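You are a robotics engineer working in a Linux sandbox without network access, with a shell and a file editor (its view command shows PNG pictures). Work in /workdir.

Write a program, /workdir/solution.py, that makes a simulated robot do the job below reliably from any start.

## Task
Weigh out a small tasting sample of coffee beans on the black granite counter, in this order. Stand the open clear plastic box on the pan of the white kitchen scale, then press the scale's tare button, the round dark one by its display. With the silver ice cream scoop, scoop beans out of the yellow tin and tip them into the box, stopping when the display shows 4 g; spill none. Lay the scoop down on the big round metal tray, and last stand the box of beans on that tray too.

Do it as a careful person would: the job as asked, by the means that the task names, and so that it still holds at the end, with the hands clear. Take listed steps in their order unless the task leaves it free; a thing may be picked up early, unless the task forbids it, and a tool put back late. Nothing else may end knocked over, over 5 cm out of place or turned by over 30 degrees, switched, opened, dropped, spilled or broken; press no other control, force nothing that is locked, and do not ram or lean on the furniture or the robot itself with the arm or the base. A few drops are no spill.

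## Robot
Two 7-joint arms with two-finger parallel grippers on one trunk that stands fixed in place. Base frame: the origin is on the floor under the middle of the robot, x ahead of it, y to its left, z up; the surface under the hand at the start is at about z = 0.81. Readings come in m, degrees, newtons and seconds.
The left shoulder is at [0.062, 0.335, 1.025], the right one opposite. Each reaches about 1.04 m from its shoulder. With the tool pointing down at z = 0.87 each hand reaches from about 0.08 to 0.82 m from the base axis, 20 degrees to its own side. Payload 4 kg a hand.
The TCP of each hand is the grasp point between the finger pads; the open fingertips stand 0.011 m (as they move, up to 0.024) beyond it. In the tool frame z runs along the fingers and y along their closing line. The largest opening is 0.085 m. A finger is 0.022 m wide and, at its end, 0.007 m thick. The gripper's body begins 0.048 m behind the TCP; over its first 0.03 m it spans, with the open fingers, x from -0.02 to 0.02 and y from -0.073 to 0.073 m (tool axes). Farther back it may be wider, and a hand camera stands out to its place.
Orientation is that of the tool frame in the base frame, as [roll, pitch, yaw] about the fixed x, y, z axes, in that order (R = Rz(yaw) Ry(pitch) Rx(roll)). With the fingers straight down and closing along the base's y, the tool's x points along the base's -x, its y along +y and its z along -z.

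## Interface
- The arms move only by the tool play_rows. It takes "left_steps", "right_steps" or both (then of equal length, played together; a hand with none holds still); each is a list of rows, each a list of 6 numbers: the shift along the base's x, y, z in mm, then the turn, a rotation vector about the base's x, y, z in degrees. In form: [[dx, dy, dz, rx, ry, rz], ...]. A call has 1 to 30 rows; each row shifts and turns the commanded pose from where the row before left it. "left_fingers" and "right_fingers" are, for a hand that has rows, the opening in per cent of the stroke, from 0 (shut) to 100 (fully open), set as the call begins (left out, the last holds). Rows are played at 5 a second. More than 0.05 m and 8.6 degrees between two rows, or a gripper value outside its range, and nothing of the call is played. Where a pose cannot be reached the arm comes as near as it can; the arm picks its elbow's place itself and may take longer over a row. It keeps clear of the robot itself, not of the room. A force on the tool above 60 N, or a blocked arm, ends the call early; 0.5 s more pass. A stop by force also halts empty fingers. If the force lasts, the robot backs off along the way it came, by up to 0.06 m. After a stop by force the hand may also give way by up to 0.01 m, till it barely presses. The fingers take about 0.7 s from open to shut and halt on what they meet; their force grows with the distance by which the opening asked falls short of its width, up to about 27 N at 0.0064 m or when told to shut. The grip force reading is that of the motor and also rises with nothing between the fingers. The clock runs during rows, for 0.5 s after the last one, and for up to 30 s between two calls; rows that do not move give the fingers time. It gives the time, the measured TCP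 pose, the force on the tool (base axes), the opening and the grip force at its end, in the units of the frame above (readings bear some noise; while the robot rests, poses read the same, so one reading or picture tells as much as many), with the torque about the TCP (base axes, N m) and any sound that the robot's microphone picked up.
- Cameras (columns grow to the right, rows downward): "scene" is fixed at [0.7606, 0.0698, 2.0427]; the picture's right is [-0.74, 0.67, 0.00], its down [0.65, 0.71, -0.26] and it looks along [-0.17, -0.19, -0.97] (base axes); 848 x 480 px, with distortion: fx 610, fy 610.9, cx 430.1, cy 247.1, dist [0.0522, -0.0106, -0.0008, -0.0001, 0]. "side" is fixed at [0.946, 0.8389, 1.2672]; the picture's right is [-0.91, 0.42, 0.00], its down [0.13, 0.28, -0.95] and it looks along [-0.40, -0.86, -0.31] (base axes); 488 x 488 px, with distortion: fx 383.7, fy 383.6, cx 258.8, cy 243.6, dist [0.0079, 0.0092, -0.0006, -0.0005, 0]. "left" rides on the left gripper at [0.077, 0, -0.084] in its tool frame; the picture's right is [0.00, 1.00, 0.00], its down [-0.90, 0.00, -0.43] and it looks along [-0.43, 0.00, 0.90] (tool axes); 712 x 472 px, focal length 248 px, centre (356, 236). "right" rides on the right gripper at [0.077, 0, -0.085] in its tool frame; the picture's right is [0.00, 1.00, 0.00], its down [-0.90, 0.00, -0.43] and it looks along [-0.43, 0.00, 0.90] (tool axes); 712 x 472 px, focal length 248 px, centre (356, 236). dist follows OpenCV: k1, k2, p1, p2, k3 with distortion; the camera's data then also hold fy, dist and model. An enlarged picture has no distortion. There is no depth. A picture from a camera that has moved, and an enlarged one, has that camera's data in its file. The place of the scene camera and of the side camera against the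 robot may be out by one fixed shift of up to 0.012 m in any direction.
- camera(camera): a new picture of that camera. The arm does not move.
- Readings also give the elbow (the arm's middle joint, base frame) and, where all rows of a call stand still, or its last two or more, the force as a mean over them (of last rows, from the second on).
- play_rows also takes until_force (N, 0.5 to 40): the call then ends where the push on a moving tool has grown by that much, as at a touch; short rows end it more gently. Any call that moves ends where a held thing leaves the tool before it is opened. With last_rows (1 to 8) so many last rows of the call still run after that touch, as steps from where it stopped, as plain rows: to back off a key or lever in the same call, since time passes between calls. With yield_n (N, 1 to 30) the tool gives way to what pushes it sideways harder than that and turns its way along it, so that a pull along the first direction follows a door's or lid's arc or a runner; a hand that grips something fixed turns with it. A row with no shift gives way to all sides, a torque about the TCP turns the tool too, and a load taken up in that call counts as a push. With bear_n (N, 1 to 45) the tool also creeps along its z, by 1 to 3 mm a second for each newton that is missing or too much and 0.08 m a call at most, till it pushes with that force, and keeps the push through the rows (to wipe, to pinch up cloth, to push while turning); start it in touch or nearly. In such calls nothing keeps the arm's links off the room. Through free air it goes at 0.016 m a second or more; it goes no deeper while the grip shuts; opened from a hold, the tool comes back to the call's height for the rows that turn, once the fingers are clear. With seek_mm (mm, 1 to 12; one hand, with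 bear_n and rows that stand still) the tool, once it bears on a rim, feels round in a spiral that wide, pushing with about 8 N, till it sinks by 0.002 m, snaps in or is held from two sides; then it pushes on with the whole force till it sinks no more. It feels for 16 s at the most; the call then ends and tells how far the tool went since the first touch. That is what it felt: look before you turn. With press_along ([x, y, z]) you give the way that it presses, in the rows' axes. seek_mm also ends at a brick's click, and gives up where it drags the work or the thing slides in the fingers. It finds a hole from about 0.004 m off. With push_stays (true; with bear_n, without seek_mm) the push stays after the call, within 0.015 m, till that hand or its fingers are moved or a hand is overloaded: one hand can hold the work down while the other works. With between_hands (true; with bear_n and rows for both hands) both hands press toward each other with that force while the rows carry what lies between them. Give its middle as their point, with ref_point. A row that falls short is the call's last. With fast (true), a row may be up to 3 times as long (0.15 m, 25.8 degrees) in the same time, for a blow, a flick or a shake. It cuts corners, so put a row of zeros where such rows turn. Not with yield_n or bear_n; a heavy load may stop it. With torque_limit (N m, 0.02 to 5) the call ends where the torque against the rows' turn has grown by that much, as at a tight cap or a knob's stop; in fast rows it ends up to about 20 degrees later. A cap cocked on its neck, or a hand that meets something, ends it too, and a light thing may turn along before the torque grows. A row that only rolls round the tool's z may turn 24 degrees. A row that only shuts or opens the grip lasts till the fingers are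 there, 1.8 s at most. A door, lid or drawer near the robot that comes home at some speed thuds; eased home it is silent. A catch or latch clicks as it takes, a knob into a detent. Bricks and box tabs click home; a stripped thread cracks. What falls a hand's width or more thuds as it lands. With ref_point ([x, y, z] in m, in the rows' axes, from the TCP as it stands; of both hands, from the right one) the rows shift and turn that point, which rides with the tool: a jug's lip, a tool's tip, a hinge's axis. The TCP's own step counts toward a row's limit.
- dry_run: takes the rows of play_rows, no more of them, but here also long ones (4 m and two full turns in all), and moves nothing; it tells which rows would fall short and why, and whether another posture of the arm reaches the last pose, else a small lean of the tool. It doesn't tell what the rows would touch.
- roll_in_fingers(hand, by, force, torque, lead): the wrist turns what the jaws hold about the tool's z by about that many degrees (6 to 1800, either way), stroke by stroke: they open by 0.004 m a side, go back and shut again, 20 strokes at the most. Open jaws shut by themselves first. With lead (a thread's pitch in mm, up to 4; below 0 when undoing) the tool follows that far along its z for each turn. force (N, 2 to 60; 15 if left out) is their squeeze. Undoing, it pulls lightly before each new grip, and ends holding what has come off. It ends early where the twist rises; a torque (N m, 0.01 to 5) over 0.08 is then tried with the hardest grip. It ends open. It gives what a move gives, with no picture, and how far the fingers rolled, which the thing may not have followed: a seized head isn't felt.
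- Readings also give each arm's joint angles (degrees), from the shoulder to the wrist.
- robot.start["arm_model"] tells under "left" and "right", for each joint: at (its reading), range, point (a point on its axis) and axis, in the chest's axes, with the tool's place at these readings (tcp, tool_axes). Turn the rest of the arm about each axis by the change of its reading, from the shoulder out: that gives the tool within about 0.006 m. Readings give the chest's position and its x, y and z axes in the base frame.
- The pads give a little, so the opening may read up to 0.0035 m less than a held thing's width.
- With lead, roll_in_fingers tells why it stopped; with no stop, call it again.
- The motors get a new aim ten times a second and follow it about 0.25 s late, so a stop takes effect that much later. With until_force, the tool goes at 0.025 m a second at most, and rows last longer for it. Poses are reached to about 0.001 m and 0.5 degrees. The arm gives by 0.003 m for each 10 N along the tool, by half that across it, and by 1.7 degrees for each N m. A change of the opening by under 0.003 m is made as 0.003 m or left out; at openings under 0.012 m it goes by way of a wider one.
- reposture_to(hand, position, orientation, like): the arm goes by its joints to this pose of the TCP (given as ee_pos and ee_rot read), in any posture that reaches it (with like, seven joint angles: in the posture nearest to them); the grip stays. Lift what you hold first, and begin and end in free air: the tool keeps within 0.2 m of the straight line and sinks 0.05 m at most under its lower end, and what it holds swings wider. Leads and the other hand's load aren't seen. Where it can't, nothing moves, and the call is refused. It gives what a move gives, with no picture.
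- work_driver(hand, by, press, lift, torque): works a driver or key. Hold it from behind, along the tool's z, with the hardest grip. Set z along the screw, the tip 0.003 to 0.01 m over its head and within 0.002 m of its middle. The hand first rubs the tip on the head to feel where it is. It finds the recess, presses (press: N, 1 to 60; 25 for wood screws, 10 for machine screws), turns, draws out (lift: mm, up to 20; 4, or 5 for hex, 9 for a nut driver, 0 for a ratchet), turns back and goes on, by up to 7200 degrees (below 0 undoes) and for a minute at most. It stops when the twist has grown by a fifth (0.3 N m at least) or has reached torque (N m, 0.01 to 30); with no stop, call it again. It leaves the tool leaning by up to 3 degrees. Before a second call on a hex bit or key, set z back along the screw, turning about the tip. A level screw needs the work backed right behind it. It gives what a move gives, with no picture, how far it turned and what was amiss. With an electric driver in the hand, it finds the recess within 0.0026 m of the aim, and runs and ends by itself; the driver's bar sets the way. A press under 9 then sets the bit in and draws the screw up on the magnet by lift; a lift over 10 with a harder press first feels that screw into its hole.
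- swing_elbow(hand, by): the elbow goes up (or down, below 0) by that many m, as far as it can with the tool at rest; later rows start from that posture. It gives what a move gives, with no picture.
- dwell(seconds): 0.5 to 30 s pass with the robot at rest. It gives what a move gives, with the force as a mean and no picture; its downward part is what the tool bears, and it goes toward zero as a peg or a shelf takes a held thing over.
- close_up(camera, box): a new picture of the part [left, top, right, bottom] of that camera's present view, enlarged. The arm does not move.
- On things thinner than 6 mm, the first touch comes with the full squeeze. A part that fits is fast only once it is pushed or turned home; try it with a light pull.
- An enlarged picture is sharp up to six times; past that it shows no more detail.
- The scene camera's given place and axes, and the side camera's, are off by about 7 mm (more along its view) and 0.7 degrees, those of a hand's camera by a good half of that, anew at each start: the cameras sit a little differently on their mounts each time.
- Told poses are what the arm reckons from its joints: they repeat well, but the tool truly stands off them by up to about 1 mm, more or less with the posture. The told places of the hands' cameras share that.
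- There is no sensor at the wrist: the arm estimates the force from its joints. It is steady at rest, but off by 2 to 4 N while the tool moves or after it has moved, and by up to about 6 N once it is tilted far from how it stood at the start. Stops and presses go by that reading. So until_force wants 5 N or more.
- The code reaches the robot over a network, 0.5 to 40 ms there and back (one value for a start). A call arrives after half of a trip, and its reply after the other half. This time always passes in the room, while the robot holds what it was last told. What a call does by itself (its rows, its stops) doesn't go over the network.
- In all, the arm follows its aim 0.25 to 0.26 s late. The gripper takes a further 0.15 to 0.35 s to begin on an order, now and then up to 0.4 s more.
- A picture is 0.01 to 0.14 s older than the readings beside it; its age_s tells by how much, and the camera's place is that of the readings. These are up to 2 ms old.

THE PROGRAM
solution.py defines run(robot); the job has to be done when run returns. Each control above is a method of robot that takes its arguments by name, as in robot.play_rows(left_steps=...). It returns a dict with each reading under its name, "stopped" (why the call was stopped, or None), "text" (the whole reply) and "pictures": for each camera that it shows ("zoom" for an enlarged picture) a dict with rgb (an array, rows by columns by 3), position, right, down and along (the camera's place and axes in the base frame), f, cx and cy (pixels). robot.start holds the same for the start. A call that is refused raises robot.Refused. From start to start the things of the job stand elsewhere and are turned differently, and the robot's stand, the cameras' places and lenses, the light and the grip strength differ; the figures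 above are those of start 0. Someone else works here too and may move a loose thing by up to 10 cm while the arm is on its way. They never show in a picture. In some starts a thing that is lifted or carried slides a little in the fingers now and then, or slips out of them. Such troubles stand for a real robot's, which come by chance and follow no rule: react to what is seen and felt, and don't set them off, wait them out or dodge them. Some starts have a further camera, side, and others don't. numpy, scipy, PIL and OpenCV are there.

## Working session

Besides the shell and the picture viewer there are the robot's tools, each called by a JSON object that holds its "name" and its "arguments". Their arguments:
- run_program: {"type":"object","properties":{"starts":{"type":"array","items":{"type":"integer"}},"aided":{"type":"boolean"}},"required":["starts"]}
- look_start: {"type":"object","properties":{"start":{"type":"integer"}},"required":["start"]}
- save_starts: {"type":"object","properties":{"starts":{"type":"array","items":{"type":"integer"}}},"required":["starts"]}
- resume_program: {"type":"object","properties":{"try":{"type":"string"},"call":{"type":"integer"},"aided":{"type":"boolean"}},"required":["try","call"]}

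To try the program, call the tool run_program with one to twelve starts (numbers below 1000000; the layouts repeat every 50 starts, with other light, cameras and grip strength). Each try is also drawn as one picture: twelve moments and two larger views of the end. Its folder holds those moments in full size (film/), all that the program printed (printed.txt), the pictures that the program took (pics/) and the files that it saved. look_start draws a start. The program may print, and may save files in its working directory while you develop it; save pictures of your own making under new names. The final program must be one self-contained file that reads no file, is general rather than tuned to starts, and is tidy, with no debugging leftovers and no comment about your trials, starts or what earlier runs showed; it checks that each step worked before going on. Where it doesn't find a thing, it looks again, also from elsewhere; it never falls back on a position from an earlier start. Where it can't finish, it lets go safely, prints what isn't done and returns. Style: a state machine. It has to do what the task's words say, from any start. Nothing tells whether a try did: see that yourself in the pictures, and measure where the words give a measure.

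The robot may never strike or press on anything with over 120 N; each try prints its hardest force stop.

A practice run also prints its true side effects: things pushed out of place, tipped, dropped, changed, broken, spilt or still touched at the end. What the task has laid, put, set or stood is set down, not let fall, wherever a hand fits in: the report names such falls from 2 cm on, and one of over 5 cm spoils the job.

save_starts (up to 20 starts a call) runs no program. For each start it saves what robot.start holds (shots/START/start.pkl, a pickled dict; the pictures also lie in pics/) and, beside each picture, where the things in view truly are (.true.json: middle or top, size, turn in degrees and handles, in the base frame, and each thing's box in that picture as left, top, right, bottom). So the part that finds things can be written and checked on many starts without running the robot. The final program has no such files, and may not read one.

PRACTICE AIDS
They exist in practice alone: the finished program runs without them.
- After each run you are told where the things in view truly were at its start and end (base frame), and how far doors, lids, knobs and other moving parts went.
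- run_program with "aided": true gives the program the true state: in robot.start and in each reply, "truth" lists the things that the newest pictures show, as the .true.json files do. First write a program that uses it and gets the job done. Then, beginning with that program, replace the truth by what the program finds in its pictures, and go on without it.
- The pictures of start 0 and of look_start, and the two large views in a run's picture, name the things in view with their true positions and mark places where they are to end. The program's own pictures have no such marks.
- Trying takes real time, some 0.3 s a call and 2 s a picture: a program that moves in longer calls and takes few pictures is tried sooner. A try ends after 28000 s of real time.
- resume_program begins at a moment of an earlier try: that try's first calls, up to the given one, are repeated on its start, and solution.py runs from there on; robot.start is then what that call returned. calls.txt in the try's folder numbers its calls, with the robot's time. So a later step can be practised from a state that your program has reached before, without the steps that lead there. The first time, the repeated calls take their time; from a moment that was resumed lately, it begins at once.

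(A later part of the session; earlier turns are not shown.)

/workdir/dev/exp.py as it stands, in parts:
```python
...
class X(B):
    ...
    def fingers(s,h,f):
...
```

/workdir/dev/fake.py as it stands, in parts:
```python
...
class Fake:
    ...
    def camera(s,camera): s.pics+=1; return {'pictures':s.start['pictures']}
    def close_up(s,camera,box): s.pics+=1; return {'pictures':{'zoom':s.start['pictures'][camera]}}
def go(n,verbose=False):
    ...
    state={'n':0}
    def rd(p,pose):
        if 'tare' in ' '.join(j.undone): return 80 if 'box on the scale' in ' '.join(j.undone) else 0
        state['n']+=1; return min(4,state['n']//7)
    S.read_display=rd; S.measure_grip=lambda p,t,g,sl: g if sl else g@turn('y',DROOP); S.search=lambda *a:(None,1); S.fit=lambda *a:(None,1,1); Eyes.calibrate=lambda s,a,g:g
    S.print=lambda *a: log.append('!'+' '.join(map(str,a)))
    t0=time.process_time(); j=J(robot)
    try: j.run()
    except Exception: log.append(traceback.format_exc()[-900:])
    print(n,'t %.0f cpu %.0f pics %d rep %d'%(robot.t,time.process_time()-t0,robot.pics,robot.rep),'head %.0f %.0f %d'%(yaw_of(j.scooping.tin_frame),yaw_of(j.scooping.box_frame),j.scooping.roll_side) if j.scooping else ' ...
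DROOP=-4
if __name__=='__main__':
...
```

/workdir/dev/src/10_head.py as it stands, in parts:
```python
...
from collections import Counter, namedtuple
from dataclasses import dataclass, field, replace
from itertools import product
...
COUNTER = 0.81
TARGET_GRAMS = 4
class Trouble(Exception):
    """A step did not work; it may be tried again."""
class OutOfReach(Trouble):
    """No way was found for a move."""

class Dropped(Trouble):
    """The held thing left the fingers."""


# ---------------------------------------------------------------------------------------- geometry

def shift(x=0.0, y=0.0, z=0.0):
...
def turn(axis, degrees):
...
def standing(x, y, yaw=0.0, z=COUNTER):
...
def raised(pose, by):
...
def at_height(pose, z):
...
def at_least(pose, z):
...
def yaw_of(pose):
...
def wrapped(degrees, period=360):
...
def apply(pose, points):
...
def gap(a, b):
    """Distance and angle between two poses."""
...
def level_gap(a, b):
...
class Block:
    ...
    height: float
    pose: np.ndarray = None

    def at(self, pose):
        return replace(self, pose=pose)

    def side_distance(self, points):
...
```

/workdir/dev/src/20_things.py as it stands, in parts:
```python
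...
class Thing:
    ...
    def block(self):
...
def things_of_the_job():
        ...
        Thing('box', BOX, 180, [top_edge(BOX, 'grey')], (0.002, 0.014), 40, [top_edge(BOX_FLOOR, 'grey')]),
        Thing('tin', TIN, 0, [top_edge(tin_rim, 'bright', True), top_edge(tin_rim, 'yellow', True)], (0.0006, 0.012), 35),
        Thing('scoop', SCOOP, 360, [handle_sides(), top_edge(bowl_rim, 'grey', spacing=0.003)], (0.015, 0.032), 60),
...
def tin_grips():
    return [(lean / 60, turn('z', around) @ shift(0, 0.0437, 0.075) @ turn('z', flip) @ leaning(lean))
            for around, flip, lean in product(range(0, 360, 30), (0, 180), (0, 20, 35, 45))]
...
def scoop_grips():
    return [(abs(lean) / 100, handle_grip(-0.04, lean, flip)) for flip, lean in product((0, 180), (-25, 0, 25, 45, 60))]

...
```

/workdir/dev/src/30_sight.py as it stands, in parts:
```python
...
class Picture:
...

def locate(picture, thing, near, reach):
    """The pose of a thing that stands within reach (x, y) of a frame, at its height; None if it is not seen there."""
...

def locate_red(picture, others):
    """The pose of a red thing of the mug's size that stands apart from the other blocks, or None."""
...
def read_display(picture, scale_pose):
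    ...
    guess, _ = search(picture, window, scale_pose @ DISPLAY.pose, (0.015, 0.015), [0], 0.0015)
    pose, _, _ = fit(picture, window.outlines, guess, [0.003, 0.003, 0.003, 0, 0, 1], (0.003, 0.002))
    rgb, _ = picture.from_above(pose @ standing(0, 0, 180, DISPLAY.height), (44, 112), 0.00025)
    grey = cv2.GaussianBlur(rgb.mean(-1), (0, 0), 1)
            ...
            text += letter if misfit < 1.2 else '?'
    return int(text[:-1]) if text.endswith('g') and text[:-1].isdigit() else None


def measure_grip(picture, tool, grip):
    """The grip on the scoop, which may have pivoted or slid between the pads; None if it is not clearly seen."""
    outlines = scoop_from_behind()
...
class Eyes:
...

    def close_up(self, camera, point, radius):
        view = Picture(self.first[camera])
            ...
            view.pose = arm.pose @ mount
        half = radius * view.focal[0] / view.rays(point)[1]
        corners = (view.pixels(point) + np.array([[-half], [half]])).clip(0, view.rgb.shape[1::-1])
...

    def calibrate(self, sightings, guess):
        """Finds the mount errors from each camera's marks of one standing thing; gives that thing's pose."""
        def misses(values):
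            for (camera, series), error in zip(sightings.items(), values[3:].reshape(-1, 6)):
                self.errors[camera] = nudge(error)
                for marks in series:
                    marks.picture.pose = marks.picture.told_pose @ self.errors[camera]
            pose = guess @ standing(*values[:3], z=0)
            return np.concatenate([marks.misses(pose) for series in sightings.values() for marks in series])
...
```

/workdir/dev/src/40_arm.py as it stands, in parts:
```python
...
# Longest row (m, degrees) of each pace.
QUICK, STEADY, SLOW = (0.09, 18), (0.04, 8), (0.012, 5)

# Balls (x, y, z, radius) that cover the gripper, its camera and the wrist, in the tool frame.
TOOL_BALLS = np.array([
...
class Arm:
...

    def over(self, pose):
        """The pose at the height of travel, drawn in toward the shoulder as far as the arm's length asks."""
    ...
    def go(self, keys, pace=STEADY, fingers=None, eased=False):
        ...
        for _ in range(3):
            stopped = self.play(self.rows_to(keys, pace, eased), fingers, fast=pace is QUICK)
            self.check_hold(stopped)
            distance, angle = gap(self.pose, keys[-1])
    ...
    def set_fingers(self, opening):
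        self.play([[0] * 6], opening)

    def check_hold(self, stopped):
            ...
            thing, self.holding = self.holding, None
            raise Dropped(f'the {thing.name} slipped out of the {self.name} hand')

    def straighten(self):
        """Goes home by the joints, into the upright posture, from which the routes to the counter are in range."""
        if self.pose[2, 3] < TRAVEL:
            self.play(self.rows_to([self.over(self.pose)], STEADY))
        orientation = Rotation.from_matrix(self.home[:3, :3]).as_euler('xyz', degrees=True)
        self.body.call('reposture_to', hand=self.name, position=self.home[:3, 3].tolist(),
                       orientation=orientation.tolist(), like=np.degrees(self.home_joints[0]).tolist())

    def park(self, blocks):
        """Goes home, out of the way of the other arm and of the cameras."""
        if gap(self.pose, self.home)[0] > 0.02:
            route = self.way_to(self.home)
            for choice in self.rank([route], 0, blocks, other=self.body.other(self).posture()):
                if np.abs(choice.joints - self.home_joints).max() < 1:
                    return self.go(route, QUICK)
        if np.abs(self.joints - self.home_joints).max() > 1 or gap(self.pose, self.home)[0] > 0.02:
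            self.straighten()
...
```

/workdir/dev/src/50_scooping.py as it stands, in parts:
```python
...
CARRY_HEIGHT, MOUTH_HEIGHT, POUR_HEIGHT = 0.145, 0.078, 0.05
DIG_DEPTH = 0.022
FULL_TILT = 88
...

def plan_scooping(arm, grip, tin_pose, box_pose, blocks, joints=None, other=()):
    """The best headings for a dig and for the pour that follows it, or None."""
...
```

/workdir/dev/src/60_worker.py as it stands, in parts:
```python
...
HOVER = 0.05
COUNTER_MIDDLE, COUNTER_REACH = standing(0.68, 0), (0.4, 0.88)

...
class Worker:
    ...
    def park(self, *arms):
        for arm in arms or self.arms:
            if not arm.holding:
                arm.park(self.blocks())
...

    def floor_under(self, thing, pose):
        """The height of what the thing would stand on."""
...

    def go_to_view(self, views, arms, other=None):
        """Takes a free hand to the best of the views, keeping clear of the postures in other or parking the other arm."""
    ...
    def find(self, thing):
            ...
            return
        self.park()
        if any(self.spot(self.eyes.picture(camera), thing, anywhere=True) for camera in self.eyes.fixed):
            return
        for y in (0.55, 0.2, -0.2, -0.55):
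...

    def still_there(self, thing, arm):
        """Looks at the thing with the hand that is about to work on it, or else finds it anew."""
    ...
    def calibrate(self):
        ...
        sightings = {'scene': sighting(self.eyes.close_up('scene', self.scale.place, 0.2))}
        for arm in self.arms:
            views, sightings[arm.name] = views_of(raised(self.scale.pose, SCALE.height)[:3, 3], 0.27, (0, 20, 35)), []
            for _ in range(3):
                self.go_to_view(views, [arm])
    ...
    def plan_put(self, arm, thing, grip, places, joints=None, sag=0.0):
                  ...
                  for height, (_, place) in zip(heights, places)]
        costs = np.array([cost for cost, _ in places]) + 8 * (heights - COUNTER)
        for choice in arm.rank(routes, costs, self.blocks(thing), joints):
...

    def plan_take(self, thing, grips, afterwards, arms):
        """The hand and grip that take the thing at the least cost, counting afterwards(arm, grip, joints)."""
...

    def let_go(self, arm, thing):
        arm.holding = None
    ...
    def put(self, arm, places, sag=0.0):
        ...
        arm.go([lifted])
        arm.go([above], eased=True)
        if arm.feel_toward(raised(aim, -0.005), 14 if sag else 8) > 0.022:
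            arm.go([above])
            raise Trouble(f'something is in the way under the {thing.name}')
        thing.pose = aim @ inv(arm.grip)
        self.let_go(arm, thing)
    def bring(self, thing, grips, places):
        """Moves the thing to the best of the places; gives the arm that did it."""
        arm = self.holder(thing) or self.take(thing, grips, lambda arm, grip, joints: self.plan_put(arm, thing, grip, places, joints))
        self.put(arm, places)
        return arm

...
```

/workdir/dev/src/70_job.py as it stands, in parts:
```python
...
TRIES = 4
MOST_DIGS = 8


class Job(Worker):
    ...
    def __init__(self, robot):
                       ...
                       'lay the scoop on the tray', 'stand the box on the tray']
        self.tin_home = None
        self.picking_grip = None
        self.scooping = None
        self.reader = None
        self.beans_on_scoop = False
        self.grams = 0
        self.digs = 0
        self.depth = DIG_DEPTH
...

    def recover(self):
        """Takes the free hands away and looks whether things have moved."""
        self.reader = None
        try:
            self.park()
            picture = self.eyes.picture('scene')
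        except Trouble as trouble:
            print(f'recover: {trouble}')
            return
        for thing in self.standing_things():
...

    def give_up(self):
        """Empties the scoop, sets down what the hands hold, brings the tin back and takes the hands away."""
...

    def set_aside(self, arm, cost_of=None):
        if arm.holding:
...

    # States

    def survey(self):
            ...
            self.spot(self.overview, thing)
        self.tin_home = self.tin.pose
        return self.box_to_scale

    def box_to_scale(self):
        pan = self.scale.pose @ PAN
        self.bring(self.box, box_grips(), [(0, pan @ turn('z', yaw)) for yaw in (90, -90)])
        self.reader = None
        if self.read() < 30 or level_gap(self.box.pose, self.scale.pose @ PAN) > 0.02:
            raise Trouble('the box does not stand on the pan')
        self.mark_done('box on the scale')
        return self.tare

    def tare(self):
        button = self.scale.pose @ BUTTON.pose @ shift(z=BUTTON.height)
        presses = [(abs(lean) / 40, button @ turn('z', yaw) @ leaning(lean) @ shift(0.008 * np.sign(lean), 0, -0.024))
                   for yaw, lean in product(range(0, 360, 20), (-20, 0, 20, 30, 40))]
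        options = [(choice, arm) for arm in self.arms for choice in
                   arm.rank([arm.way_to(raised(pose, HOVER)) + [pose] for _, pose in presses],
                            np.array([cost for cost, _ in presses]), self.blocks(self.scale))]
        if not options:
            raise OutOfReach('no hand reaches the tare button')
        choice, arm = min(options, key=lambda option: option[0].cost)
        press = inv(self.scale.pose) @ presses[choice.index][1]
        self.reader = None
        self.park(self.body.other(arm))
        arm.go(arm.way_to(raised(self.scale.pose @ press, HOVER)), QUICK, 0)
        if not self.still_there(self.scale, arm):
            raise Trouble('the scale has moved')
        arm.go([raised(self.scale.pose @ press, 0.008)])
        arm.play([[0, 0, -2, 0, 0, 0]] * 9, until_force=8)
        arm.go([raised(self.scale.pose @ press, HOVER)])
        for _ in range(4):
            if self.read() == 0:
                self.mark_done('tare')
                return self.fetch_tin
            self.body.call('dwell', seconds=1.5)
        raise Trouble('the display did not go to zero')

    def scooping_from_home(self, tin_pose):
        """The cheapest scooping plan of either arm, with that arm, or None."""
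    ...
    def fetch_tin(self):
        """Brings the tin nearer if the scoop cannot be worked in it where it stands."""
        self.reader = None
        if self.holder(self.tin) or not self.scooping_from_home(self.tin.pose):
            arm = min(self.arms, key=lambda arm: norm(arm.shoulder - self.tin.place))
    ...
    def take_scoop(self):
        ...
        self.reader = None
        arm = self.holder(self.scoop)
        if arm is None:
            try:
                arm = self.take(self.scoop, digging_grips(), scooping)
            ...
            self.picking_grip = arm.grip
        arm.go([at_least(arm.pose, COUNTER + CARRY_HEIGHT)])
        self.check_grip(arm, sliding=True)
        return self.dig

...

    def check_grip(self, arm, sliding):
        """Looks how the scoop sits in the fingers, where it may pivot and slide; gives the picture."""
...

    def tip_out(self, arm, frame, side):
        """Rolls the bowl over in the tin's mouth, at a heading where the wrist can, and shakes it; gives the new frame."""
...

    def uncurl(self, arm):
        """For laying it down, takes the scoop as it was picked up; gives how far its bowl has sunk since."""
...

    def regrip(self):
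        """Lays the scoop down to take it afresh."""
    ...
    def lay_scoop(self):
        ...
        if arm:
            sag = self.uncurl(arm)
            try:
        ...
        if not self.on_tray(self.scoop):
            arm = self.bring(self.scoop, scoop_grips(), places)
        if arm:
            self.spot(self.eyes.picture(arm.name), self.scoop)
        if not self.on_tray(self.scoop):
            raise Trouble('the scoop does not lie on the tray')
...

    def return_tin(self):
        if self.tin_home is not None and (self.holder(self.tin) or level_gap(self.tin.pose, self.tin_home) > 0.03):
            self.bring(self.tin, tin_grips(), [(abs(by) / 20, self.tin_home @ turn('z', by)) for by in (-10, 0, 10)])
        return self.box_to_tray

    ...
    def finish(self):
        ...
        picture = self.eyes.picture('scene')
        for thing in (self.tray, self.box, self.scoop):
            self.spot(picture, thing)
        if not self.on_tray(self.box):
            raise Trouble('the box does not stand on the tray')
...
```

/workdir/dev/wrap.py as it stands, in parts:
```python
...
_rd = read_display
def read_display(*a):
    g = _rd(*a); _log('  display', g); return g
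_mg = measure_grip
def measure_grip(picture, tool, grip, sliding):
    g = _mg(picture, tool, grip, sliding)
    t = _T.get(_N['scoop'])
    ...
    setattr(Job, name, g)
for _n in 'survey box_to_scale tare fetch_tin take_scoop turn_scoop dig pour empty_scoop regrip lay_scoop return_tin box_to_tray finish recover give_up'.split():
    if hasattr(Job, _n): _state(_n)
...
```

View /tmp/a.png

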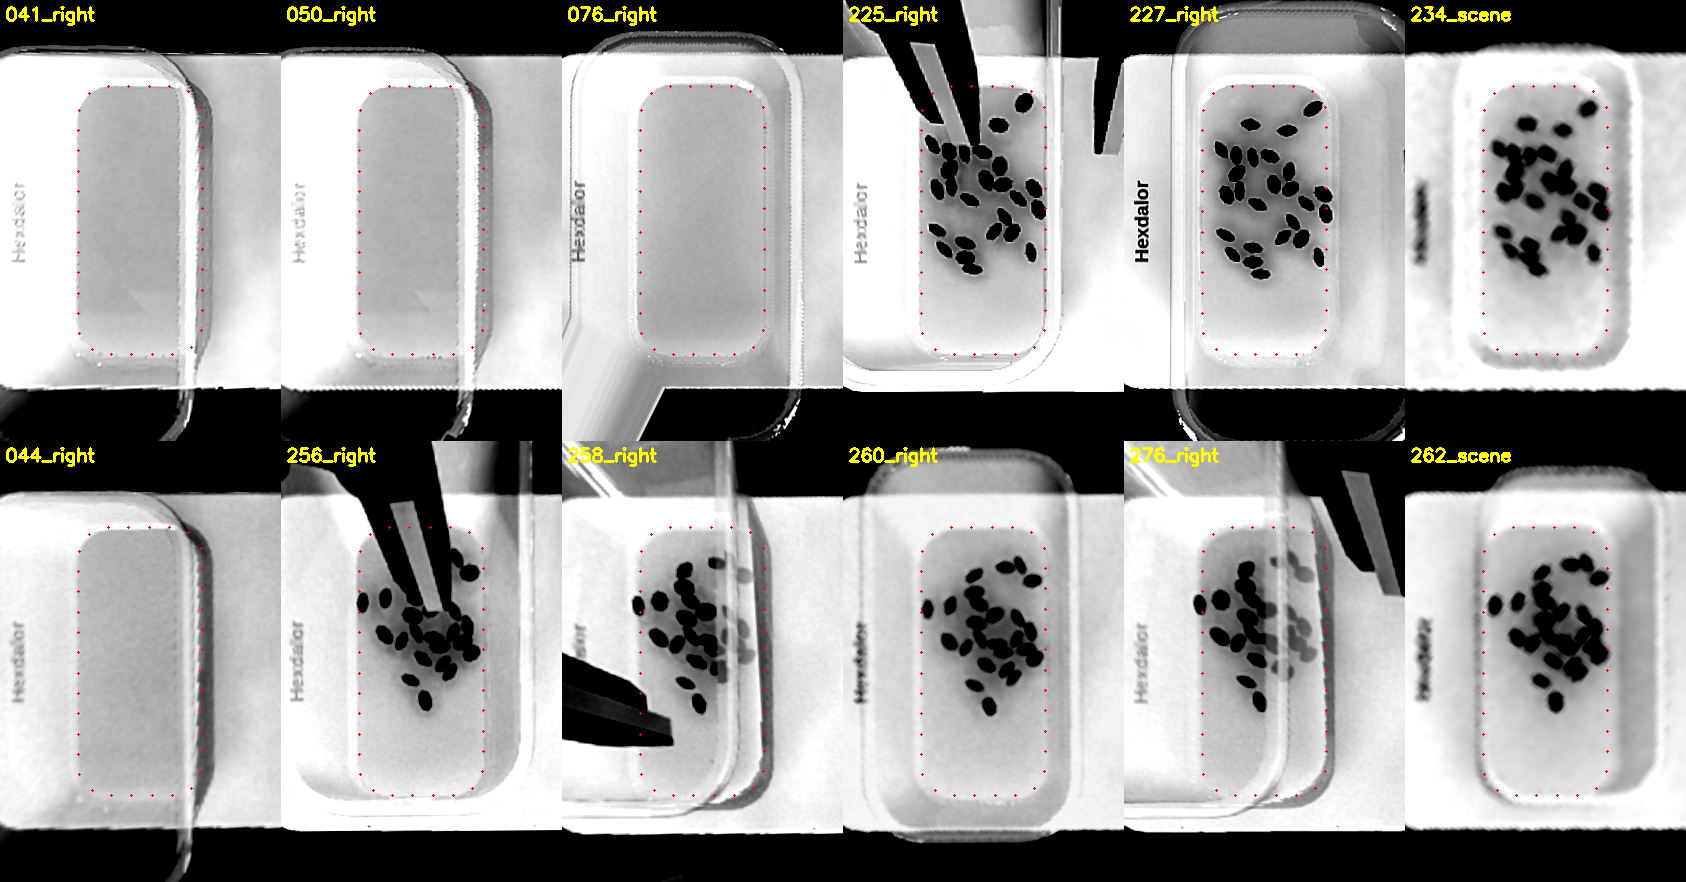

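```bash
cd /workdir/dev; python - <<'EOF'
def edit(p,*pairs):
    s=open(p).read()
    for a,b in pairs:
        if isinstance(a,tuple):
            i=s.index(a[0]); j=s.index(a[1],i) if a[1] else len(s); s=s[:i]+b+s[j:]
        else:
            assert s.count(a)==1,(p,a,s.count(a)); s=s.replace(a,b)
    open(p,'w').write(s)
open('ed.py','w').write('''def edit(p,*pairs):
    p='/workdir/dev/'+p
    s=open(p).read()
    for a,b in pairs:
        if isinstance(a,tuple):
            i=s.index(a[0]); j=s.index(a[1],i) if a[1] else len(s); s=s[:i]+b+s[j:]
        else:
            assert s.count(a)==1,(p,a,s.count(a)); s=s.replace(a,b)
    open(p,'w').write(s)
''')
edit('src/10_head.py',
 ('''class Dropped(Trouble):
    """The held thing left the fingers."""


''',''),
 ("from dataclasses","from contextlib import suppress\nfrom dataclasses"))
edit('src/20_things.py',
 ("    pose: np.ndarray = None\n\n    @property\n    def block(self):","    pose: np.ndarray = None\n    origin: np.ndarray = None  # Its pose when the robot first touched it.\n\n    @property\n    def block(self):"),
 ("(0.0006, 0.012), 35)","(0.0006, 0.018), 35)"),
 ("return [(lean / 60, turn('z', around)","return [(lean / 30, turn('z', around)"),
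 ("return [(abs(lean) / 100, handle_grip(-0.04, lean, flip))","return [(abs(lean) / 100 + flip / 180, handle_grip(-0.04, lean, flip))"))
edit('src/30_sight.py',
 (('def locate(','def locate_red'),'''def locate(picture, thing, near, reach, support=None):
    """The pose of a thing that stands within reach (x, y) of a frame, at its height; None if it is not seen there."""
    if support is not None:
        pose, match = search(picture, thing, near, reach, np.arange(0, thing.period, 3), 0.002, support)
        return pose if match > 0.44 else None
    guess, match = search(picture, thing, near, reach, np.arange(0, thing.period or 1, 6), 0.003 if max(reach) < 0.2 else 0.004)
    pose, share, _ = fit(picture, thing.outlines, guess, [0.01, 0.01, 0, 0, 0, 5 * bool(thing.period)])
    return pose if match + share > 1.15 else None


'''),
 ("    pose, _, _ = fit(picture, window.outlines, guess, [0.003, 0.003, 0.003, 0, 0, 1], (0.003, 0.002))\n",
  "    pose, share, _ = fit(picture, window.outlines, guess, [0.003, 0.003, 0.003, 0, 0, 1], (0.003, 0.002))\n"),
 ("if text.endswith('g') and text[:-1].isdigit() else None","if share > 0.7 and text.endswith('g') and text[:-1].isdigit() else None"),
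 (('    def close_up(','        half = radius'),'''    def view(self, camera):
        """The camera's first picture, moved to where the camera is now."""
        view = Picture(self.first[camera], camera in self.mounts)
        if camera in self.mounts:
            arm, mount = self.mounts[camera]
            view.pose = arm.pose @ mount
        return view

    def close_up(self, camera, point, radius):
        view = self.view(camera)
'''),
 ('''        misses(values)
        return guess @ standing(*values[:3], z=0)''','''        misses(values)
        pose = guess @ standing(*values[:3], z=0)
        if any(np.median(np.abs(marks.misses(pose))) > 0.005 for series in sightings.values() for marks in series):
            self.errors = dict.fromkeys(self.first, np.eye(4))
            raise Trouble('the views of the scale disagree')
        return pose'''))
edit('src/40_arm.py',
 ("            stopped = self.play(self.rows_to(keys, pace, eased), fingers, fast=pace is QUICK)\n",
  "            rows = self.rows_to(keys, pace, eased)\n            stopped = self.play([*rows, REST] if pace is QUICK else rows, fingers, fast=pace is QUICK)\n"),
 ("QUICK, STEADY, SLOW = (0.09, 18), (0.04, 8), (0.012, 5)\n","QUICK, STEADY, SLOW = (0.09, 18), (0.04, 8), (0.012, 5)\nREST = np.zeros(6)\n"),
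 ("self.play([[0] * 6], opening)","self.play([REST], opening)"),
 ('''            raise Dropped(f'the {thing.name} slipped out of the {self.name} hand')''',
  '''            fallen = self.pose @ inv(self.grip)
            thing.pose = standing(*fallen[:2, 3], yaw_of(fallen))
            raise Trouble(f'the {thing.name} slipped out of the {self.name} hand')'''),
 ('''    def over(self, pose):''','''    def reaches(self, poses):
        """Whether the arm is long enough for any of the poses."""
        return (norm(poses[:, :3, 3] - WRIST * poses[:, :3, 2] - self.shoulder, axis=1) < WRIST_REACH + 0.01).any()

    def over(self, pose):'''),
 (('    def straighten(','    def park('),'''    def straighten(self):
        """Goes home by the joints, into the upright posture, from which the routes to the counter are in range."""
        def by_joints():
            orientation = Rotation.from_matrix(self.home[:3, :3]).as_euler('xyz', degrees=True)
            self.body.call('reposture_to', hand=self.name, position=self.home[:3, 3].tolist(),
                           orientation=orientation.tolist(), like=np.degrees(self.home_joints[0]).tolist())
        if self.pose[2, 3] < TRAVEL:
            self.play(self.rows_to([self.over(self.pose)], STEADY))
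        try:
            by_joints()
        except Trouble:
            self.play(self.rows_to(self.way_to(self.home), STEADY))
            with suppress(Trouble):
                by_joints()

'''))
edit('src/50_scooping.py',
 ("DIG_DEPTH = 0.022","DIG_DEPTH = 0.02"),
 (('def plan_scooping(',None),'''def plan_pour(arm, grip, box_pose, blocks, digs):
    """The best of the digs (cost, frame, joints) with the best pour that follows it, or None."""
    pairs = list(product(digs, pouring_frames(box_pose)))
    routes = [np.array([bowl_at(at_height(frame, COUNTER), CARRY_HEIGHT), bowl_at(frame, POUR_HEIGHT),
                        *rolling(frame, POUR_HEIGHT, 0, side * roll_for(FULL_TILT), step=45)]) @ grip
              for _, (_, frame, side) in pairs]
    costs = [dig[0] + pour[0] + abs(wrapped(yaw_of(pour[1]) - yaw_of(dig[1]))) / 200 for dig, pour in pairs]
    for choice in arm.rank(routes, np.array(costs), blocks, np.reshape([dig[2] for dig, _ in pairs], (-1, 7))):
        (_, tin_frame, _), (_, box_frame, side) = pairs[choice.index]
        return Scooping(choice.cost, tin_frame, box_frame, side)
    return None


def plan_scooping(arm, grip, tin_pose, box_pose, blocks, joints=None):
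    """The best headings for a dig and for the pour that follows it, or None."""
    frames = [standing(*tin_pose[:2, 3], heading) for heading in range(0, 360, 15)]
    routes = [np.array([bowl_at(frame, CARRY_HEIGHT), bowl_at(frame, MOUTH_HEIGHT), plunge(frame)[-1],
                        *dig_stroke(frame, DIG_DEPTH)[::3], bowl_at(frame, MOUTH_HEIGHT, 28, 22),
                        bowl_at(frame, MOUTH_HEIGHT, 28, -22), bowl_at(frame, CARRY_HEIGHT)]) @ grip for frame in frames]
    digs = [(dig.cost, frames[dig.index], dig.joints) for dig in arm.rank(routes, 0, blocks, joints)[:6]]
    return plan_pour(arm, grip, box_pose, blocks, digs)
'''))
edit('src/60_worker.py',
 ("        for arm in arms or self.arms:\n            if not arm.holding:","        for arm in sorted(arms or self.arms, key=lambda arm: level_gap(arm.pose, arm.home)):\n            if not arm.holding:"),
 (('    def floor_under(','    def go_to_view'),'''    def support_under(self, pose):
        """The scale or the tray, if a thing in this pose stands on it."""
        return next((support for support in (self.scale, self.tray)
                     if support.pose is not None and support.block.side_distance(pose[:3, 3]) < -0.02), None)

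    def grounds(self, thing, anywhere):
        """Where to look for the thing, as (support, frame, reach), beginning with what it last stood on."""
        anywhere = anywhere or thing.pose is None
        grounds = [(None, COUNTER_MIDDLE, COUNTER_REACH) if anywhere else (None, at_height(thing.pose, COUNTER), NEARBY)]
        if thing.origin is None or thing is self.tin:
            return grounds
        grounds += [(support, raised(support.pose, height), NEARBY) for support, height in
                    ((self.scale, SCALE.height), (self.tray, TRAY_FLOOR)) if anywhere or support.block.side_distance(thing.place) < 0.05]
        return sorted(grounds, key=lambda ground: ground[0] is not self.support_under(thing.pose))

    def spot(self, picture, thing, anywhere=False):
        """Looks for the thing in the picture, near its last place or anywhere; notes its pose if it is there."""
        for support, frame, reach in self.grounds(thing, anywhere):
            if thing is self.mug:
                pose = locate_red(picture, self.blocks(thing))
            else:
                pose = locate(picture, thing, frame, reach, support and support.block)
            if pose is not None and self.support_under(pose) in (support, thing):
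                yaw = yaw_of(pose)
                if thing.pose is not None:
                    yaw = yaw_of(thing.pose) + (wrapped(yaw - yaw_of(thing.pose), thing.period) if thing.period else 0)
                thing.pose = standing(*pose[:2, 3], yaw, frame[2, 3])
                return True
        return False

    def has_moved(self, picture, thing, tolerance=0.02):
        """Whether the picture shows the thing away from its known pose; only then the new pose is noted."""
        before = thing.pose
        self.spot(picture, thing)
        distance, angle = gap(before, thing.pose)
        if distance > tolerance or angle > 10:
            return True
        thing.pose = before
        return False

'''),
 ("COUNTER_MIDDLE, COUNTER_REACH = standing(0.68, 0), (0.4, 0.88)","COUNTER_MIDDLE, COUNTER_REACH, NEARBY = standing(0.68, 0), (0.4, 0.88), (0.13, 0.13)"),
 (('    def still_there(','    def calibrate'),'''    def approach(self, thing, plan, fingers):
        """Brings a hand over the thing, anew if that has moved.  plan() gives the arm and its tool's pose in the thing's frame."""
        looked_round = False
        for _ in range(4):
            arm, tool = plan()
            self.park(self.body.other(arm))
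            arm.go(arm.way_to(raised(thing.pose @ tool, HOVER)), QUICK, fingers)
            before = thing.pose
            if self.spot(self.eyes.picture(arm.name), thing) or looked_round:
                distance, angle = gap(before, thing.pose)
                if distance < 0.02 and angle < 10:
                    return arm, tool
            else:
                self.find(thing)
                looked_round = gap(before, thing.pose)[0] < 0.01
        raise Trouble(f'the {thing.name} cannot be seen well enough')

'''),
 (('    def plan_take(','    def let_go('),'''    def plan_take(self, thing, grips, afterwards, places=None):
        """The hand and grip that take the thing at the least cost, counting afterwards(arm, grip, joints)."""
        options = []
        for arm in self.arms:
            usable = [(cost, grip) for cost, grip in grips if places is None or arm.reaches(places @ grip)]
            routes = [arm.way_to(raised(thing.pose @ grip, HOVER)) + [thing.pose @ grip] for _, grip in usable]
            choices = arm.rank(routes, np.array([cost for cost, _ in usable]), self.blocks(thing))
            options += [(choice, arm, usable[choice.index][1]) for choice in choices]
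        least, best = np.inf, None
        for number, (choice, arm, grip) in enumerate(sorted(options, key=lambda option: option[0].cost)):
            if best and (choice.cost + 1 > least or number > 15):
                break
            later = afterwards(arm, grip, choice.joints)
            if later and choice.cost + later[0] < least:
                least, best = choice.cost + later[0], (arm, grip)
        if best is None:
            raise OutOfReach(f'no hand can take the {thing.name} and go on with it')
        return best

    def take(self, thing, grips, afterwards, places=None):
        """Grips the thing where it stands; gives the arm that holds it."""
        arm, grip = self.approach(thing, lambda: self.plan_take(thing, grips, afterwards, places), thing.opening)
        if thing.origin is None:
            thing.origin = thing.pose
        aim = thing.pose @ grip
        if level_gap(arm.pose, aim) > 0.003:
            arm.go([raised(aim, HOVER - 0.01)])
        if arm.feel_toward(aim, 10) < 0.006:
            arm.set_fingers(0)
            if thing.widths[0] < arm.width < thing.widths[1]:
                arm.holding, arm.grip = thing, grip
                return arm
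        self.let_go(arm, thing)
        raise Trouble(f'the fingers missed the {thing.name}')

'''),
 ('''        arm.go([above], eased=True)
        if arm.feel_toward''','''        arm.go([above], eased=True)
        support = self.support_under(aim @ inv(arm.grip))
        if support and self.has_moved(self.eyes.picture(arm.name), support):
            raise Trouble(f'the {support.name} has moved')
        if arm.feel_toward'''),
 (('        arm = self.holder(thing) or self.take(','        self.put(arm, places)\n        return arm'),'''        def putting(arm, grip, joints):
            return self.plan_put(arm, thing, grip, places, joints)
        arm = self.holder(thing) or self.take(thing, grips, putting, np.reshape([place for _, place in places], (-1, 4, 4)))
'''),
 ("        costs = np.array([cost for cost, _ in places]) + 8 * (heights - COUNTER)","        costs = np.array([cost for cost, _ in places]) + 5 * (heights - COUNTER)"))
edit('src/70_job.py',
 ("        self.tin_home = None\n",""),
 ("        self.reader = None\n        self.beans_on_scoop = False\n        self.grams = 0","        self.reader = 'scene'\n        self.beans_on_scoop = False\n        self.grams = 0"),
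 (('    def recover(','    def give_up'),'''    def recover(self):
        """Takes the free hands away and looks whether things have moved."""
        with suppress(Trouble):
            self.park()
            picture = self.eyes.picture('scene')
            for thing in self.standing_things(self.mug):
                self.has_moved(picture, thing, 0.012)

'''),
 (('    def set_aside(','    # States'),'''    def set_aside(self, arm):
        if arm.holding:
            places = self.free_places(arm.holding, range(0, 360, 30), lambda spot: 4 * level_gap(spot, arm.pose), 120)
            self.put(arm, places, self.undo_sag(arm))

    # The display

    def view_display(self, display, postures, tried):
        """Takes a free hand to a new plain view of the display, clear of these postures of the other arm; gives the arm."""
        views = []
        for cost, pose in views_of(0.7 * display + 0.3 * (self.scale.pose @ PAN)[:3, 3], 0.26, (15, 35, 52), 30):
            sight = np.linspace(display, (pose @ CAMERA_PLACE)[:3, 3], 14)[1:]
            room = min(block.distance(sight).min() for block in self.blocks(self.scale)) - 0.02
            if postures is not None:
                room = min(room, (norm(sight[:, None] - postures[0], axis=-1) - BALL_RADII).min() - 0.02)
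            if room > 0 and all(gap(pose @ CAMERA_PLACE, other @ CAMERA_PLACE)[0] > 0.1 for other in tried):
                views.append((cost / 2 + 30 * max(0.02 - room, 0), pose))
        return self.go_to_view(views, [arm for arm in self.arms if not arm.holding], postures)

    def read(self, ahead=()):
        """The grams on the display, from a camera that sees it or else from a free hand brought to it.

        That hand keeps clear of the tool poses ahead, which the hand with the scoop is about to take.
        """
        def display():
            return (self.scale.pose @ DISPLAY.pose @ shift(z=DISPLAY.height))[:3, 3]

        def cameras():
            for camera in dict.fromkeys([self.reader, 'scene']):
                if self.eyes.view(camera).shows(apply(self.scale.pose, top_edge(DISPLAY, 'dark').points)).all():
                    yield camera
            scooper, tried = self.holder(self.scoop), []
            postures = scooper and scooper.posture(scooper.forecast(np.array([[scooper.pose, *ahead]]))[1][0])
            for _ in range(3):
                arm = self.view_display(display(), postures, tried)
                tried.append(arm.pose)
                self.spot(self.eyes.picture(arm.name), self.scale)
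                yield arm.name
        for camera in cameras():
            grams = read_display(self.eyes.close_up(camera, 0.4 * display() + 0.6 * self.scale.place, 0.1), self.scale.pose)
            if grams is not None:
                self.reader = camera
                return grams
        raise Trouble('the display cannot be read')

'''),
 ("        for arm in self.arms:\n            arm.straighten()\n","        self.park()\n"),
 ("        self.tin_home = self.tin.pose\n",""),
 (('    def box_to_scale(','    def scooping_from_home'),'''    def box_to_scale(self):
        pan = self.scale.pose @ PAN
        if self.holder(self.box) or level_gap(self.box.pose, pan) > 0.01:
            self.bring(self.box, box_grips(), [(0, pan @ turn('z', yaw)) for yaw in (90, -90)])
        if self.read() < 30 or level_gap(self.box.pose, self.scale.pose @ PAN) > 0.02:
            raise Trouble('the box does not stand on the pan')
        self.mark_done('box on the scale')
        return self.tare

    def plan_press(self):
        """The hand for the tare button, and the pose in the scale's frame in which its shut fingers touch it."""
        button = BUTTON.pose @ shift(z=BUTTON.height)
        presses = [(abs(lean) / 40, button @ turn('z', yaw) @ leaning(lean) @ shift(0.008 * np.sign(lean), 0, -0.024))
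                   for yaw, lean in product(range(0, 360, 20), (-20, 0, 20, 30, 40))]
        options = [(choice, arm) for arm in self.arms for choice in
                   arm.rank([arm.way_to(raised(self.scale.pose @ pose, HOVER)) + [self.scale.pose @ pose] for _, pose in presses],
                            np.array([cost for cost, _ in presses]), self.blocks(self.scale))]
        if not options:
            raise OutOfReach('no hand reaches the tare button')
        choice, arm = min(options, key=lambda option: option[0].cost)
        return arm, presses[choice.index][1]

    def tare(self):
        arm, press = self.approach(self.scale, self.plan_press, 0)
        arm.go([raised(self.scale.pose @ press, 0.008)])
        arm.play([[0, 0, -2, 0, 0, 0]] * 9, until_force=8)
        arm.go([raised(self.scale.pose @ press, HOVER)])
        for _ in range(4):
            if self.read() == 0:
                self.mark_done('tare')
                return self.fetch_tin
            self.body.call('dwell', seconds=1.5)
        raise Trouble('the display did not go to zero')

'''),
 ('''        """Brings the tin nearer if the scoop cannot be worked in it where it stands."""
        self.reader = None
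''','''        """Brings the tin nearer if the scoop cannot be worked in it where it stands."""
'''),
 ("        self.reader = None\n        arm = self.holder(self.scoop)\n        if arm is None:\n            try:","        arm = self.holder(self.scoop)\n        if arm is None:\n            try:"),
 ("        arm.go([at_least(arm.pose, COUNTER + CARRY_HEIGHT)])\n        self.check_grip(arm, sliding=True)\n",""),
 (('    def check_grip(','    def tip_out'),'''    def check_grip(self, arm):
        """Looks, in the tin's mouth, where the tin stands and how the scoop sits in the fingers."""
        picture = self.eyes.close_up(arm.name, (arm.pose @ inv(arm.grip) @ BOWL)[:3, 3], 0.062)
        grip = measure_grip(picture, arm.pose, arm.grip)
        if grip is not None:
            arm.grip = grip
        self.spot(picture, self.tin)

    def grip_is_sound(self, arm):
        along, _, down = (arm.grip - self.picking_grip)[:3, 3]
        return abs(along) < 0.015 and down < 0.0065 and gap(arm.grip, self.picking_grip)[1] < 14

    def tin_frame(self):
        return standing(*self.tin.place[:2], yaw_of(self.scooping.tin_frame))

    def lift_bowl(self, arm):
        """Raises the bowl, if it is lower, to the height at which it is carried."""
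        bowl = arm.pose @ inv(arm.grip) @ BOWL
        if bowl[2, 3] < COUNTER + CARRY_HEIGHT - 0.005:
            arm.go([raised(arm.pose, COUNTER + CARRY_HEIGHT - bowl[2, 3])], eased=self.beans_on_scoop)

    def enter_tin(self, arm):
        """Brings the bowl into the tin's mouth."""
        self.park()
        arm.go([bowl_at(self.tin_frame(), CARRY_HEIGHT) @ arm.grip], eased=self.beans_on_scoop)
        before = self.tin.pose
        if not self.spot(self.eyes.picture(arm.name), self.tin):
            self.find(self.tin)
            self.park()
        if level_gap(before, self.tin.pose) > 0.012:
            raise Trouble('the tin has moved')
        if arm.feel_toward(bowl_at(self.tin_frame(), MOUTH_HEIGHT) @ arm.grip, 8) > 0.01:
            raise Trouble('the scoop met something on its way into the tin')
        self.check_grip(arm)
        if self.tin.origin is None:
            self.tin.origin = self.tin.pose

    def dig(self):
        arm = self.holder(self.scoop)
        if arm is None:
            return self.take_scoop
        if self.digs >= MOST_DIGS:
            raise Trouble('the scoop does not bring up enough beans')
        self.lift_bowl(arm)
        scooping = plan_scooping(arm, arm.grip, self.tin.pose, self.box.pose, self.blocks())
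        if scooping is None:
            return self.regrip
        self.scooping = scooping
        self.enter_tin(arm)
        if not self.grip_is_sound(arm):
            return self.regrip
        self.digs += 1
        self.beans_on_scoop = True
        arm.go([pose @ arm.grip for pose in plunge(self.tin_frame())])
        arm.go([pose @ arm.grip for pose in dig_stroke(self.tin_frame(), self.depth)], SLOW)
        self.check_grip(arm)
        arm.go([pose @ arm.grip for pose in settling(self.tin_frame())])
        arm.play([[0, 0, 20, 0, 0, 0], [0, 0, -20, 0, 0, 0]] * 2)
        self.check_grip(arm)
        return self.pour if self.grip_is_sound(arm) else self.regrip

    def pour(self):
        """Tips the bowl a little further at a time and jogs it, so that the beans trickle."""
        arm = self.holder(self.scoop)
        if arm is None:
            return self.take_scoop
        self.lift_bowl(arm)
        scooping = plan_pour(arm, arm.grip, self.box.pose, self.blocks(), [(0, self.tin_frame(), arm.joints)])
        if scooping is None:
            return self.regrip
        _, _, frame, side = scooping

        def tipped(tilt):
            return bowl_at(frame, POUR_HEIGHT, roll=side * roll_for(tilt)) @ arm.grip
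        above = bowl_at(at_height(frame, COUNTER), CARRY_HEIGHT) @ arm.grip
        arm.go([above], eased=True)
        if self.has_moved(self.eyes.picture(arm.name), self.box, 0.025):
            raise Trouble('the box has moved')
        arm.go([tipped(CARRY_PITCH)], eased=True)
        jog = np.r_[35 * self.box.pose[:3, 0] * np.sign(self.box.pose[:3, 0] @ frame[:3, 0]), 0, 0, 0]
        before, tilt = self.grams, CARRY_PITCH
        self.grams = self.read([tipped(45), tipped(65), tipped(FULL_TILT)])
        while self.grams < TARGET_GRAMS and tilt < FULL_TILT:
            tilt += TILT_STEPS[min(TARGET_GRAMS - self.grams, len(TILT_STEPS)) - 1]
            rows = [*arm.rows_to([tipped(tilt)], STEADY), jog, -jog] + [REST] * (2 if self.grams else 0)
            arm.check_hold(arm.play(rows, fast=True))
            self.grams = self.read([tipped(further) for further in np.linspace(tilt, FULL_TILT, 3)[1:]])
        arm.go([pose @ arm.grip for pose in rolling(frame, POUR_HEIGHT, side * roll_for(tilt), 0, step=6)])
        self.grams = self.read([above])
        self.park()
        arm.go([above], eased=True)
        if self.grams >= TARGET_GRAMS:
            return self.empty_scoop
        if self.grams - before < 1:
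            self.depth = max(self.depth - 0.002, 0.014)
        return self.dig

    def empty_scoop(self):
        """Tips what is left back into the tin, to either side, as beans also lie on the bowl's edges."""
        arm = self.holder(self.scoop)
        if arm and self.beans_on_scoop:
            self.lift_bowl(arm)
            self.enter_tin(arm)
            frame = self.tin_frame()
            for side in (1, -1):
                frame = self.tip_out(arm, frame, side)
            self.beans_on_scoop = False
            self.check_grip(arm)
        if arm:
            self.lift_bowl(arm)
        return self.check_weight

    def check_weight(self):
        self.grams = self.read()
        if self.grams < TARGET_GRAMS:
            return self.dig
        if self.grams == TARGET_GRAMS:
            self.mark_done('weigh')
        return self.lay_scoop

'''),
 (('    def uncurl(','    def regrip'),'''    def undo_sag(self, arm):
        """To lay the scoop down, reckons with the grip in which it was picked up; gives how far it has sunk since."""
        if arm.holding is not self.scoop or self.picking_grip is None:
            return 0.0
        ends = apply(self.picking_grip @ inv(arm.grip), [[-0.08, 0, 0], [0.072, 0, 0]])
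        arm.grip = self.picking_grip
        return max(-ends[:, 2].min(), 0.001)

'''),
 ("        self.reader = None\n        self.spot(self.eyes.picture('scene'), self.tray)\n","        self.park()\n        self.has_moved(self.eyes.picture('scene'), self.tray, 0.005)\n"),
 ("sag = self.uncurl(arm)","sag = self.undo_sag(arm)"),
 ('''            arm = self.bring(self.scoop, scoop_grips(), places)
        if arm:
            self.spot(self.eyes.picture(arm.name), self.scoop)
''','''            self.bring(self.scoop, scoop_grips(), places)
        self.park()
        self.has_moved(self.eyes.picture('scene'), self.scoop, 0.03)
'''),
 (('    def return_tin(','        return self.box_to_tray'),'''    def return_tin(self):
        if self.tin.origin is not None and (self.holder(self.tin) or level_gap(self.tin.pose, self.tin.origin) > 0.03):
            self.bring(self.tin, tin_grips(), [(abs(by) / 10, self.tin.origin @ turn('z', by)) for by in (-10, 0, 10)])
'''),
 ('''        for thing in (self.tray, self.box, self.scoop):
            self.spot(picture, thing)
''','''        for thing in (self.tray, self.box):
            self.has_moved(picture, thing, 0.03)
'''),
 ("MOST_DIGS = 8\n","MOST_DIGS = 8\nTILT_STEPS = (1.5, 3, 5)  # With one, two, and more grams missing.\n"),
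 ('''        """Brings the tin nearer''','''        """Brings the tin nearer'''))
edit('wrap.py',
 ("def measure_grip(picture, tool, grip, sliding):\n    g = _mg(picture, tool, grip, sliding)","def measure_grip(picture, tool, grip):\n    g = _mg(picture, tool, grip)"),
 ("def read_display(*a):\n    g = _rd(*a); _log('  display', g); return g","def read_display(*a):\n    g = _rd(*a); _log('  display', 'hand' if a[0].on_hand else 'scene', g); return g"),
 ("empty_scoop regrip","empty_scoop check_weight regrip"))
edit('fake.py',
 (("    def rd(p,pose):","    S.read_display=rd;"),'''    def rd(p,pose):
        d=(pose@DISPLAY.pose@shift(z=0.018))[:3,3]
        if not p.on_hand:
            eye=p.pose[:3,3]; sight=np.linspace(d,eye,80)[1:]
            room=min((norm(sight[:,None]-a.posture()[0],axis=-1)-BALL_RADII).min() for a in j.arms)
            if room<0.015:
                log.append('[occl %s]'%('pour' if j.holder(j.scoop) else 'x')); return None
        if 'tare' in ' '.join(j.undone): return 80 if 'box on the scale' in ' '.join(j.undone) else 0
        state['n']+=1; return min(4,state['n']//6)
'''),
 ("lambda p,t,g,sl: g if sl else g@turn('y',DROOP)","lambda p,t,g: g@turn('y',DROOP)"),
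 ("DROOP=-4","DROOP=-1.5"),
 ("    def close_up(s,camera,box): s.pics+=1; return {'pictures':{'zoom':s.start['pictures'][camera]}}","    def close_up(s,camera,box): s.pics+=1; return {'pictures':{'zoom':s.start['pictures'][camera]}}"),
 ("' '.join(log),flush=True)","' '.join(l for i,l in enumerate(log) if i==0 or l!=log[i-1]),flush=True)"))
EOF
python build.py; export OMP_NUM_THREADS=1; (python fake.py $(seq 0 14) > /tmp/f1.txt 2>&1 & python fake.py $(seq 15 29) > /tmp/f2.txt 2>&1; wait); cat /tmp/f1.txt /tmp/f2.txt | cut -c1-420
```

```text
0 t 272 cpu 13 pics 69 rep 2 head 0 -35 1 r:box(0.65 -0.10) [occl x] l:tin(0.58 0.11) l:scoop(0.54 0.25) [occl pour] l:scoop(0.77 -0.42) l:tin(0.79 0.08) r:box(0.88 -0.42) !Done.
1 t 266 cpu 8 pics 65 rep 1 head -60 -65 1 r:box(0.65 0.14) [occl x] l:tin(0.61 0.39) l:scoop(0.51 0.56) l:scoop(0.86 -0.11) l:tin(0.81 0.20) r:box(0.81 -0.18) !Done.
2 t 213 cpu 6 pics 62 rep 1 head 60 35 -1 l:box(0.60 0.11) [occl x] l:scoop(0.75 -0.42) r:box(0.82 -0.37) !Done.
3 t 254 cpu 8 pics 65 rep 1 head -60 -35 1 r:box(0.68 -0.00) l:scoop(0.65 0.25) [occl pour] l:scoop(0.91 -0.28) r:box(0.84 -0.39) !Done.
4 t 233 cpu 9 pics 67 rep 2 head -60 -65 1 r:box(0.60 0.20) [occl x] l:scoop(0.58 0.56) [occl pour] l:scoop(0.81 -0.20) r:box(0.78 -0.29) !Done.
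5 t 223 cpu 8 pics 66 rep 1 head 45 50 -1 r:box(0.60 0.11) [occl x] [occl pour] l:scoop(0.89 -0.16) r:box(0.83 -0.27) !Done.
6 t 243 cpu 11 pics 66 rep 2 head -105 -50 1 r:box(0.60 -0.07) [occl x] l:scoop(0.68 0.21) l:scoop(0.72 -0.28) r:scoop(0.73 -0.53) r:box(0.85 -0.60) !Done.
7 t 275 cpu 10 pics 67 rep 1 head -45 -50 1 l:box(0.70 0.10) [occl x] l:tin(0.61 0.42) l:scoop(0.54 0.25) [occl pour] l:scoop(0.80 -0.35) l:tin(0.90 0.31) r:box(0.92 -0.29) !Done.
8 t 258 cpu 11 pics 68 rep 2 head 30 -35 1 r:box(0.60 -0.15) [occl x] l:scoop(0.51 0.21) [occl pour] l:scoop(0.54 -0.52) r:scoop(0.69 -0.51) r:box(0.78 -0.53) !Done.
9 t 222 cpu 7 pics 66 rep 1 head -45 -20 1 l:box(0.60 0.13) [occl x] [occl pour] l:scoop(0.80 -0.15) r:box(0.77 -0.24) !Done.
10 t 263 cpu 7 pics 68 rep 1 head 75 50 -1 l:box(0.60 0.07) [occl x] [occl pour] l:scoop(0.58 0.39) l:scoop(0.77 -0.35) r:box(0.82 -0.25) !Done.
11 t 246 cpu 9 pics 68 rep 0 head -45 -50 1 r:box(0.71 -0.00) [occl x] l:tin(0.61 0.18) [occl pour] l:scoop(0.81 -0.36) l:tin(0.87 0.15) r:box(0.93 -0.30) !Done.
12 t 253 cpu 9 pics 68 rep 2 head -45 -50 1 r:box(0.60 -0.04) [occl x] l:tin(0.58 0.14) [occl pour] l:scoop(0.70 -0.46) l:tin(0.79 0.21) r:box(0.79 -0.45) !Done.
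13 t 223 cpu 7 pics 64 rep 1 head 45 50 -1 r:box(0.65 0.09) [occl pour] l:scoop(0.78 -0.32) r:box(0.92 -0.29) !Done.
14 t 244 cpu 9 pics 66 rep 0 head -90 -35 1 r:box(0.60 0.00) [occl x] l:scoop(0.58 0.56) l:scoop(0.54 -0.42) r:scoop(0.71 -0.52) r:box(0.81 -0.53) !Done.
15 t 256 cpu 11 pics 70 rep 0 head -30 -35 1 r:box(0.56 -0.00) [occl x] l:scoop(0.54 0.42) [occl pour] l:scoop(0.54 -0.45) r:scoop(0.72 -0.50) r:box(0.81 -0.51) !Done.
16 t 161 cpu 10 pics 36 rep 3 head -15 -50 1 r:box(0.65 -0.14) [occl x] l:scoop(0.51 0.21) [occl pour] !pour: no hand can get a view [occl pour] !pour: no hand can get a view [occl pour] !pour: no hand can get a view [occl pour] !pour: no hand can get a view r:scoop(0.54 0.14) !Not done: weigh out 4 g; lay the scoop on the tray; stand the box on the tray
17 t 237 cpu 10 pics 67 rep 2 head -30 -35 1 r:box(0.60 -0.04) [occl x] [occl pour] l:scoop(0.54 -0.38) r:scoop(0.69 -0.46) r:box(0.78 -0.51) !Done.
18 t 234 cpu 8 pics 65 rep 1 head -60 -65 1 l:box(0.60 0.21) [occl x] l:scoop(0.47 0.60) [occl pour] l:scoop(0.80 -0.24) r:box(0.74 -0.31) !Done.
19 t 30 cpu 2 pics 12 rep 0  !box_to_scale: no hand can take the box and go on with it !Not done: stand the box on the scale; tare the scale; weigh out 4 g; lay the scoop on the tray; stand the box on the tray
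20 t 263 cpu 11 pics 67 rep 3 head -45 -50 1 r:box(0.60 -0.12) l:tin(0.65 0.11) [occl pour] l:scoop(0.58 -0.42) r:scoop(0.73 -0.59) l:tin(0.73 0.05) r:box(0.86 -0.55) !Done.
21 t 261 cpu 9 pics 68 rep 2 head -30 -35 1 r:box(0.74 -0.00) [occl x] l:tin(0.61 0.21) [occl pour] l:scoop(0.80 -0.39) l:tin(0.88 0.24) r:box(0.94 -0.37) !Done.
22 t 260 cpu 9 pics 63 rep 2 head 15 20 -1 r:box(0.60 -0.14) r:tin(0.61 -0.31) l:scoop(0.51 0.21) r:scoop(0.75 -0.47) r:tin(0.76 -0.06) r:box(0.75 -0.56) !Done.
23 t 240 cpu 8 pics 65 rep 3 head -45 50 -1 l:box(0.60 0.18) [occl x] l:scoop(0.75 0.28) [occl pour] l:scoop(0.79 -0.13) r:box(0.81 -0.26) !Done.
24 t 228 cpu 8 pics 66 rep 1 head 45 50 -1 r:box(0.60 0.15) [occl x] [occl pour] l:scoop(0.75 -0.38) r:box(0.89 -0.36) !Done.
25 t 288 cpu 9 pics 71 rep 2 head -60 -50 1 r:box(0.79 -0.05) [occl x] l:scoop(0.47 0.28) l:scoop(0.47 -0.35) r:scoop(0.85 -0.43) r:box(0.94 -0.34) !Done.
26 t 257 cpu 10 pics 67 rep 2 head -15 -20 1 l:box(0.60 0.18) [occl x] l:tin(0.61 0.39) l:scoop(0.51 0.63) [occl pour] l:scoop(0.70 -0.26) l:tin(0.77 0.47) r:box(0.79 -0.24) !Done.
27 t 219 cpu 7 pics 64 rep 1 head -75 -50 1 r:box(0.72 -0.00) [occl x] [occl pour] l:scoop(0.76 -0.35) r:box(0.84 -0.27) !Done.
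28 t 270 cpu 12 pics 67 rep 2 head -60 -50 1 r:box(0.60 -0.14) l:tin(0.54 0.04) l:scoop(0.65 0.18) [occl pour] l:scoop(0.67 -0.49) l:tin(0.72 0.11) r:box(0.76 -0.47) !Done.
29 t 256 cpu 11 pics 65 rep 1 head -60 -50 1 r:box(0.60 -0.20) [occl x] r:tin(0.54 -0.03) l:scoop(0.40 -0.21) r:scoop(0.77 -0.54) r:tin(0.75 -0.03) r:box(0.80 -0.69) !Done.
```

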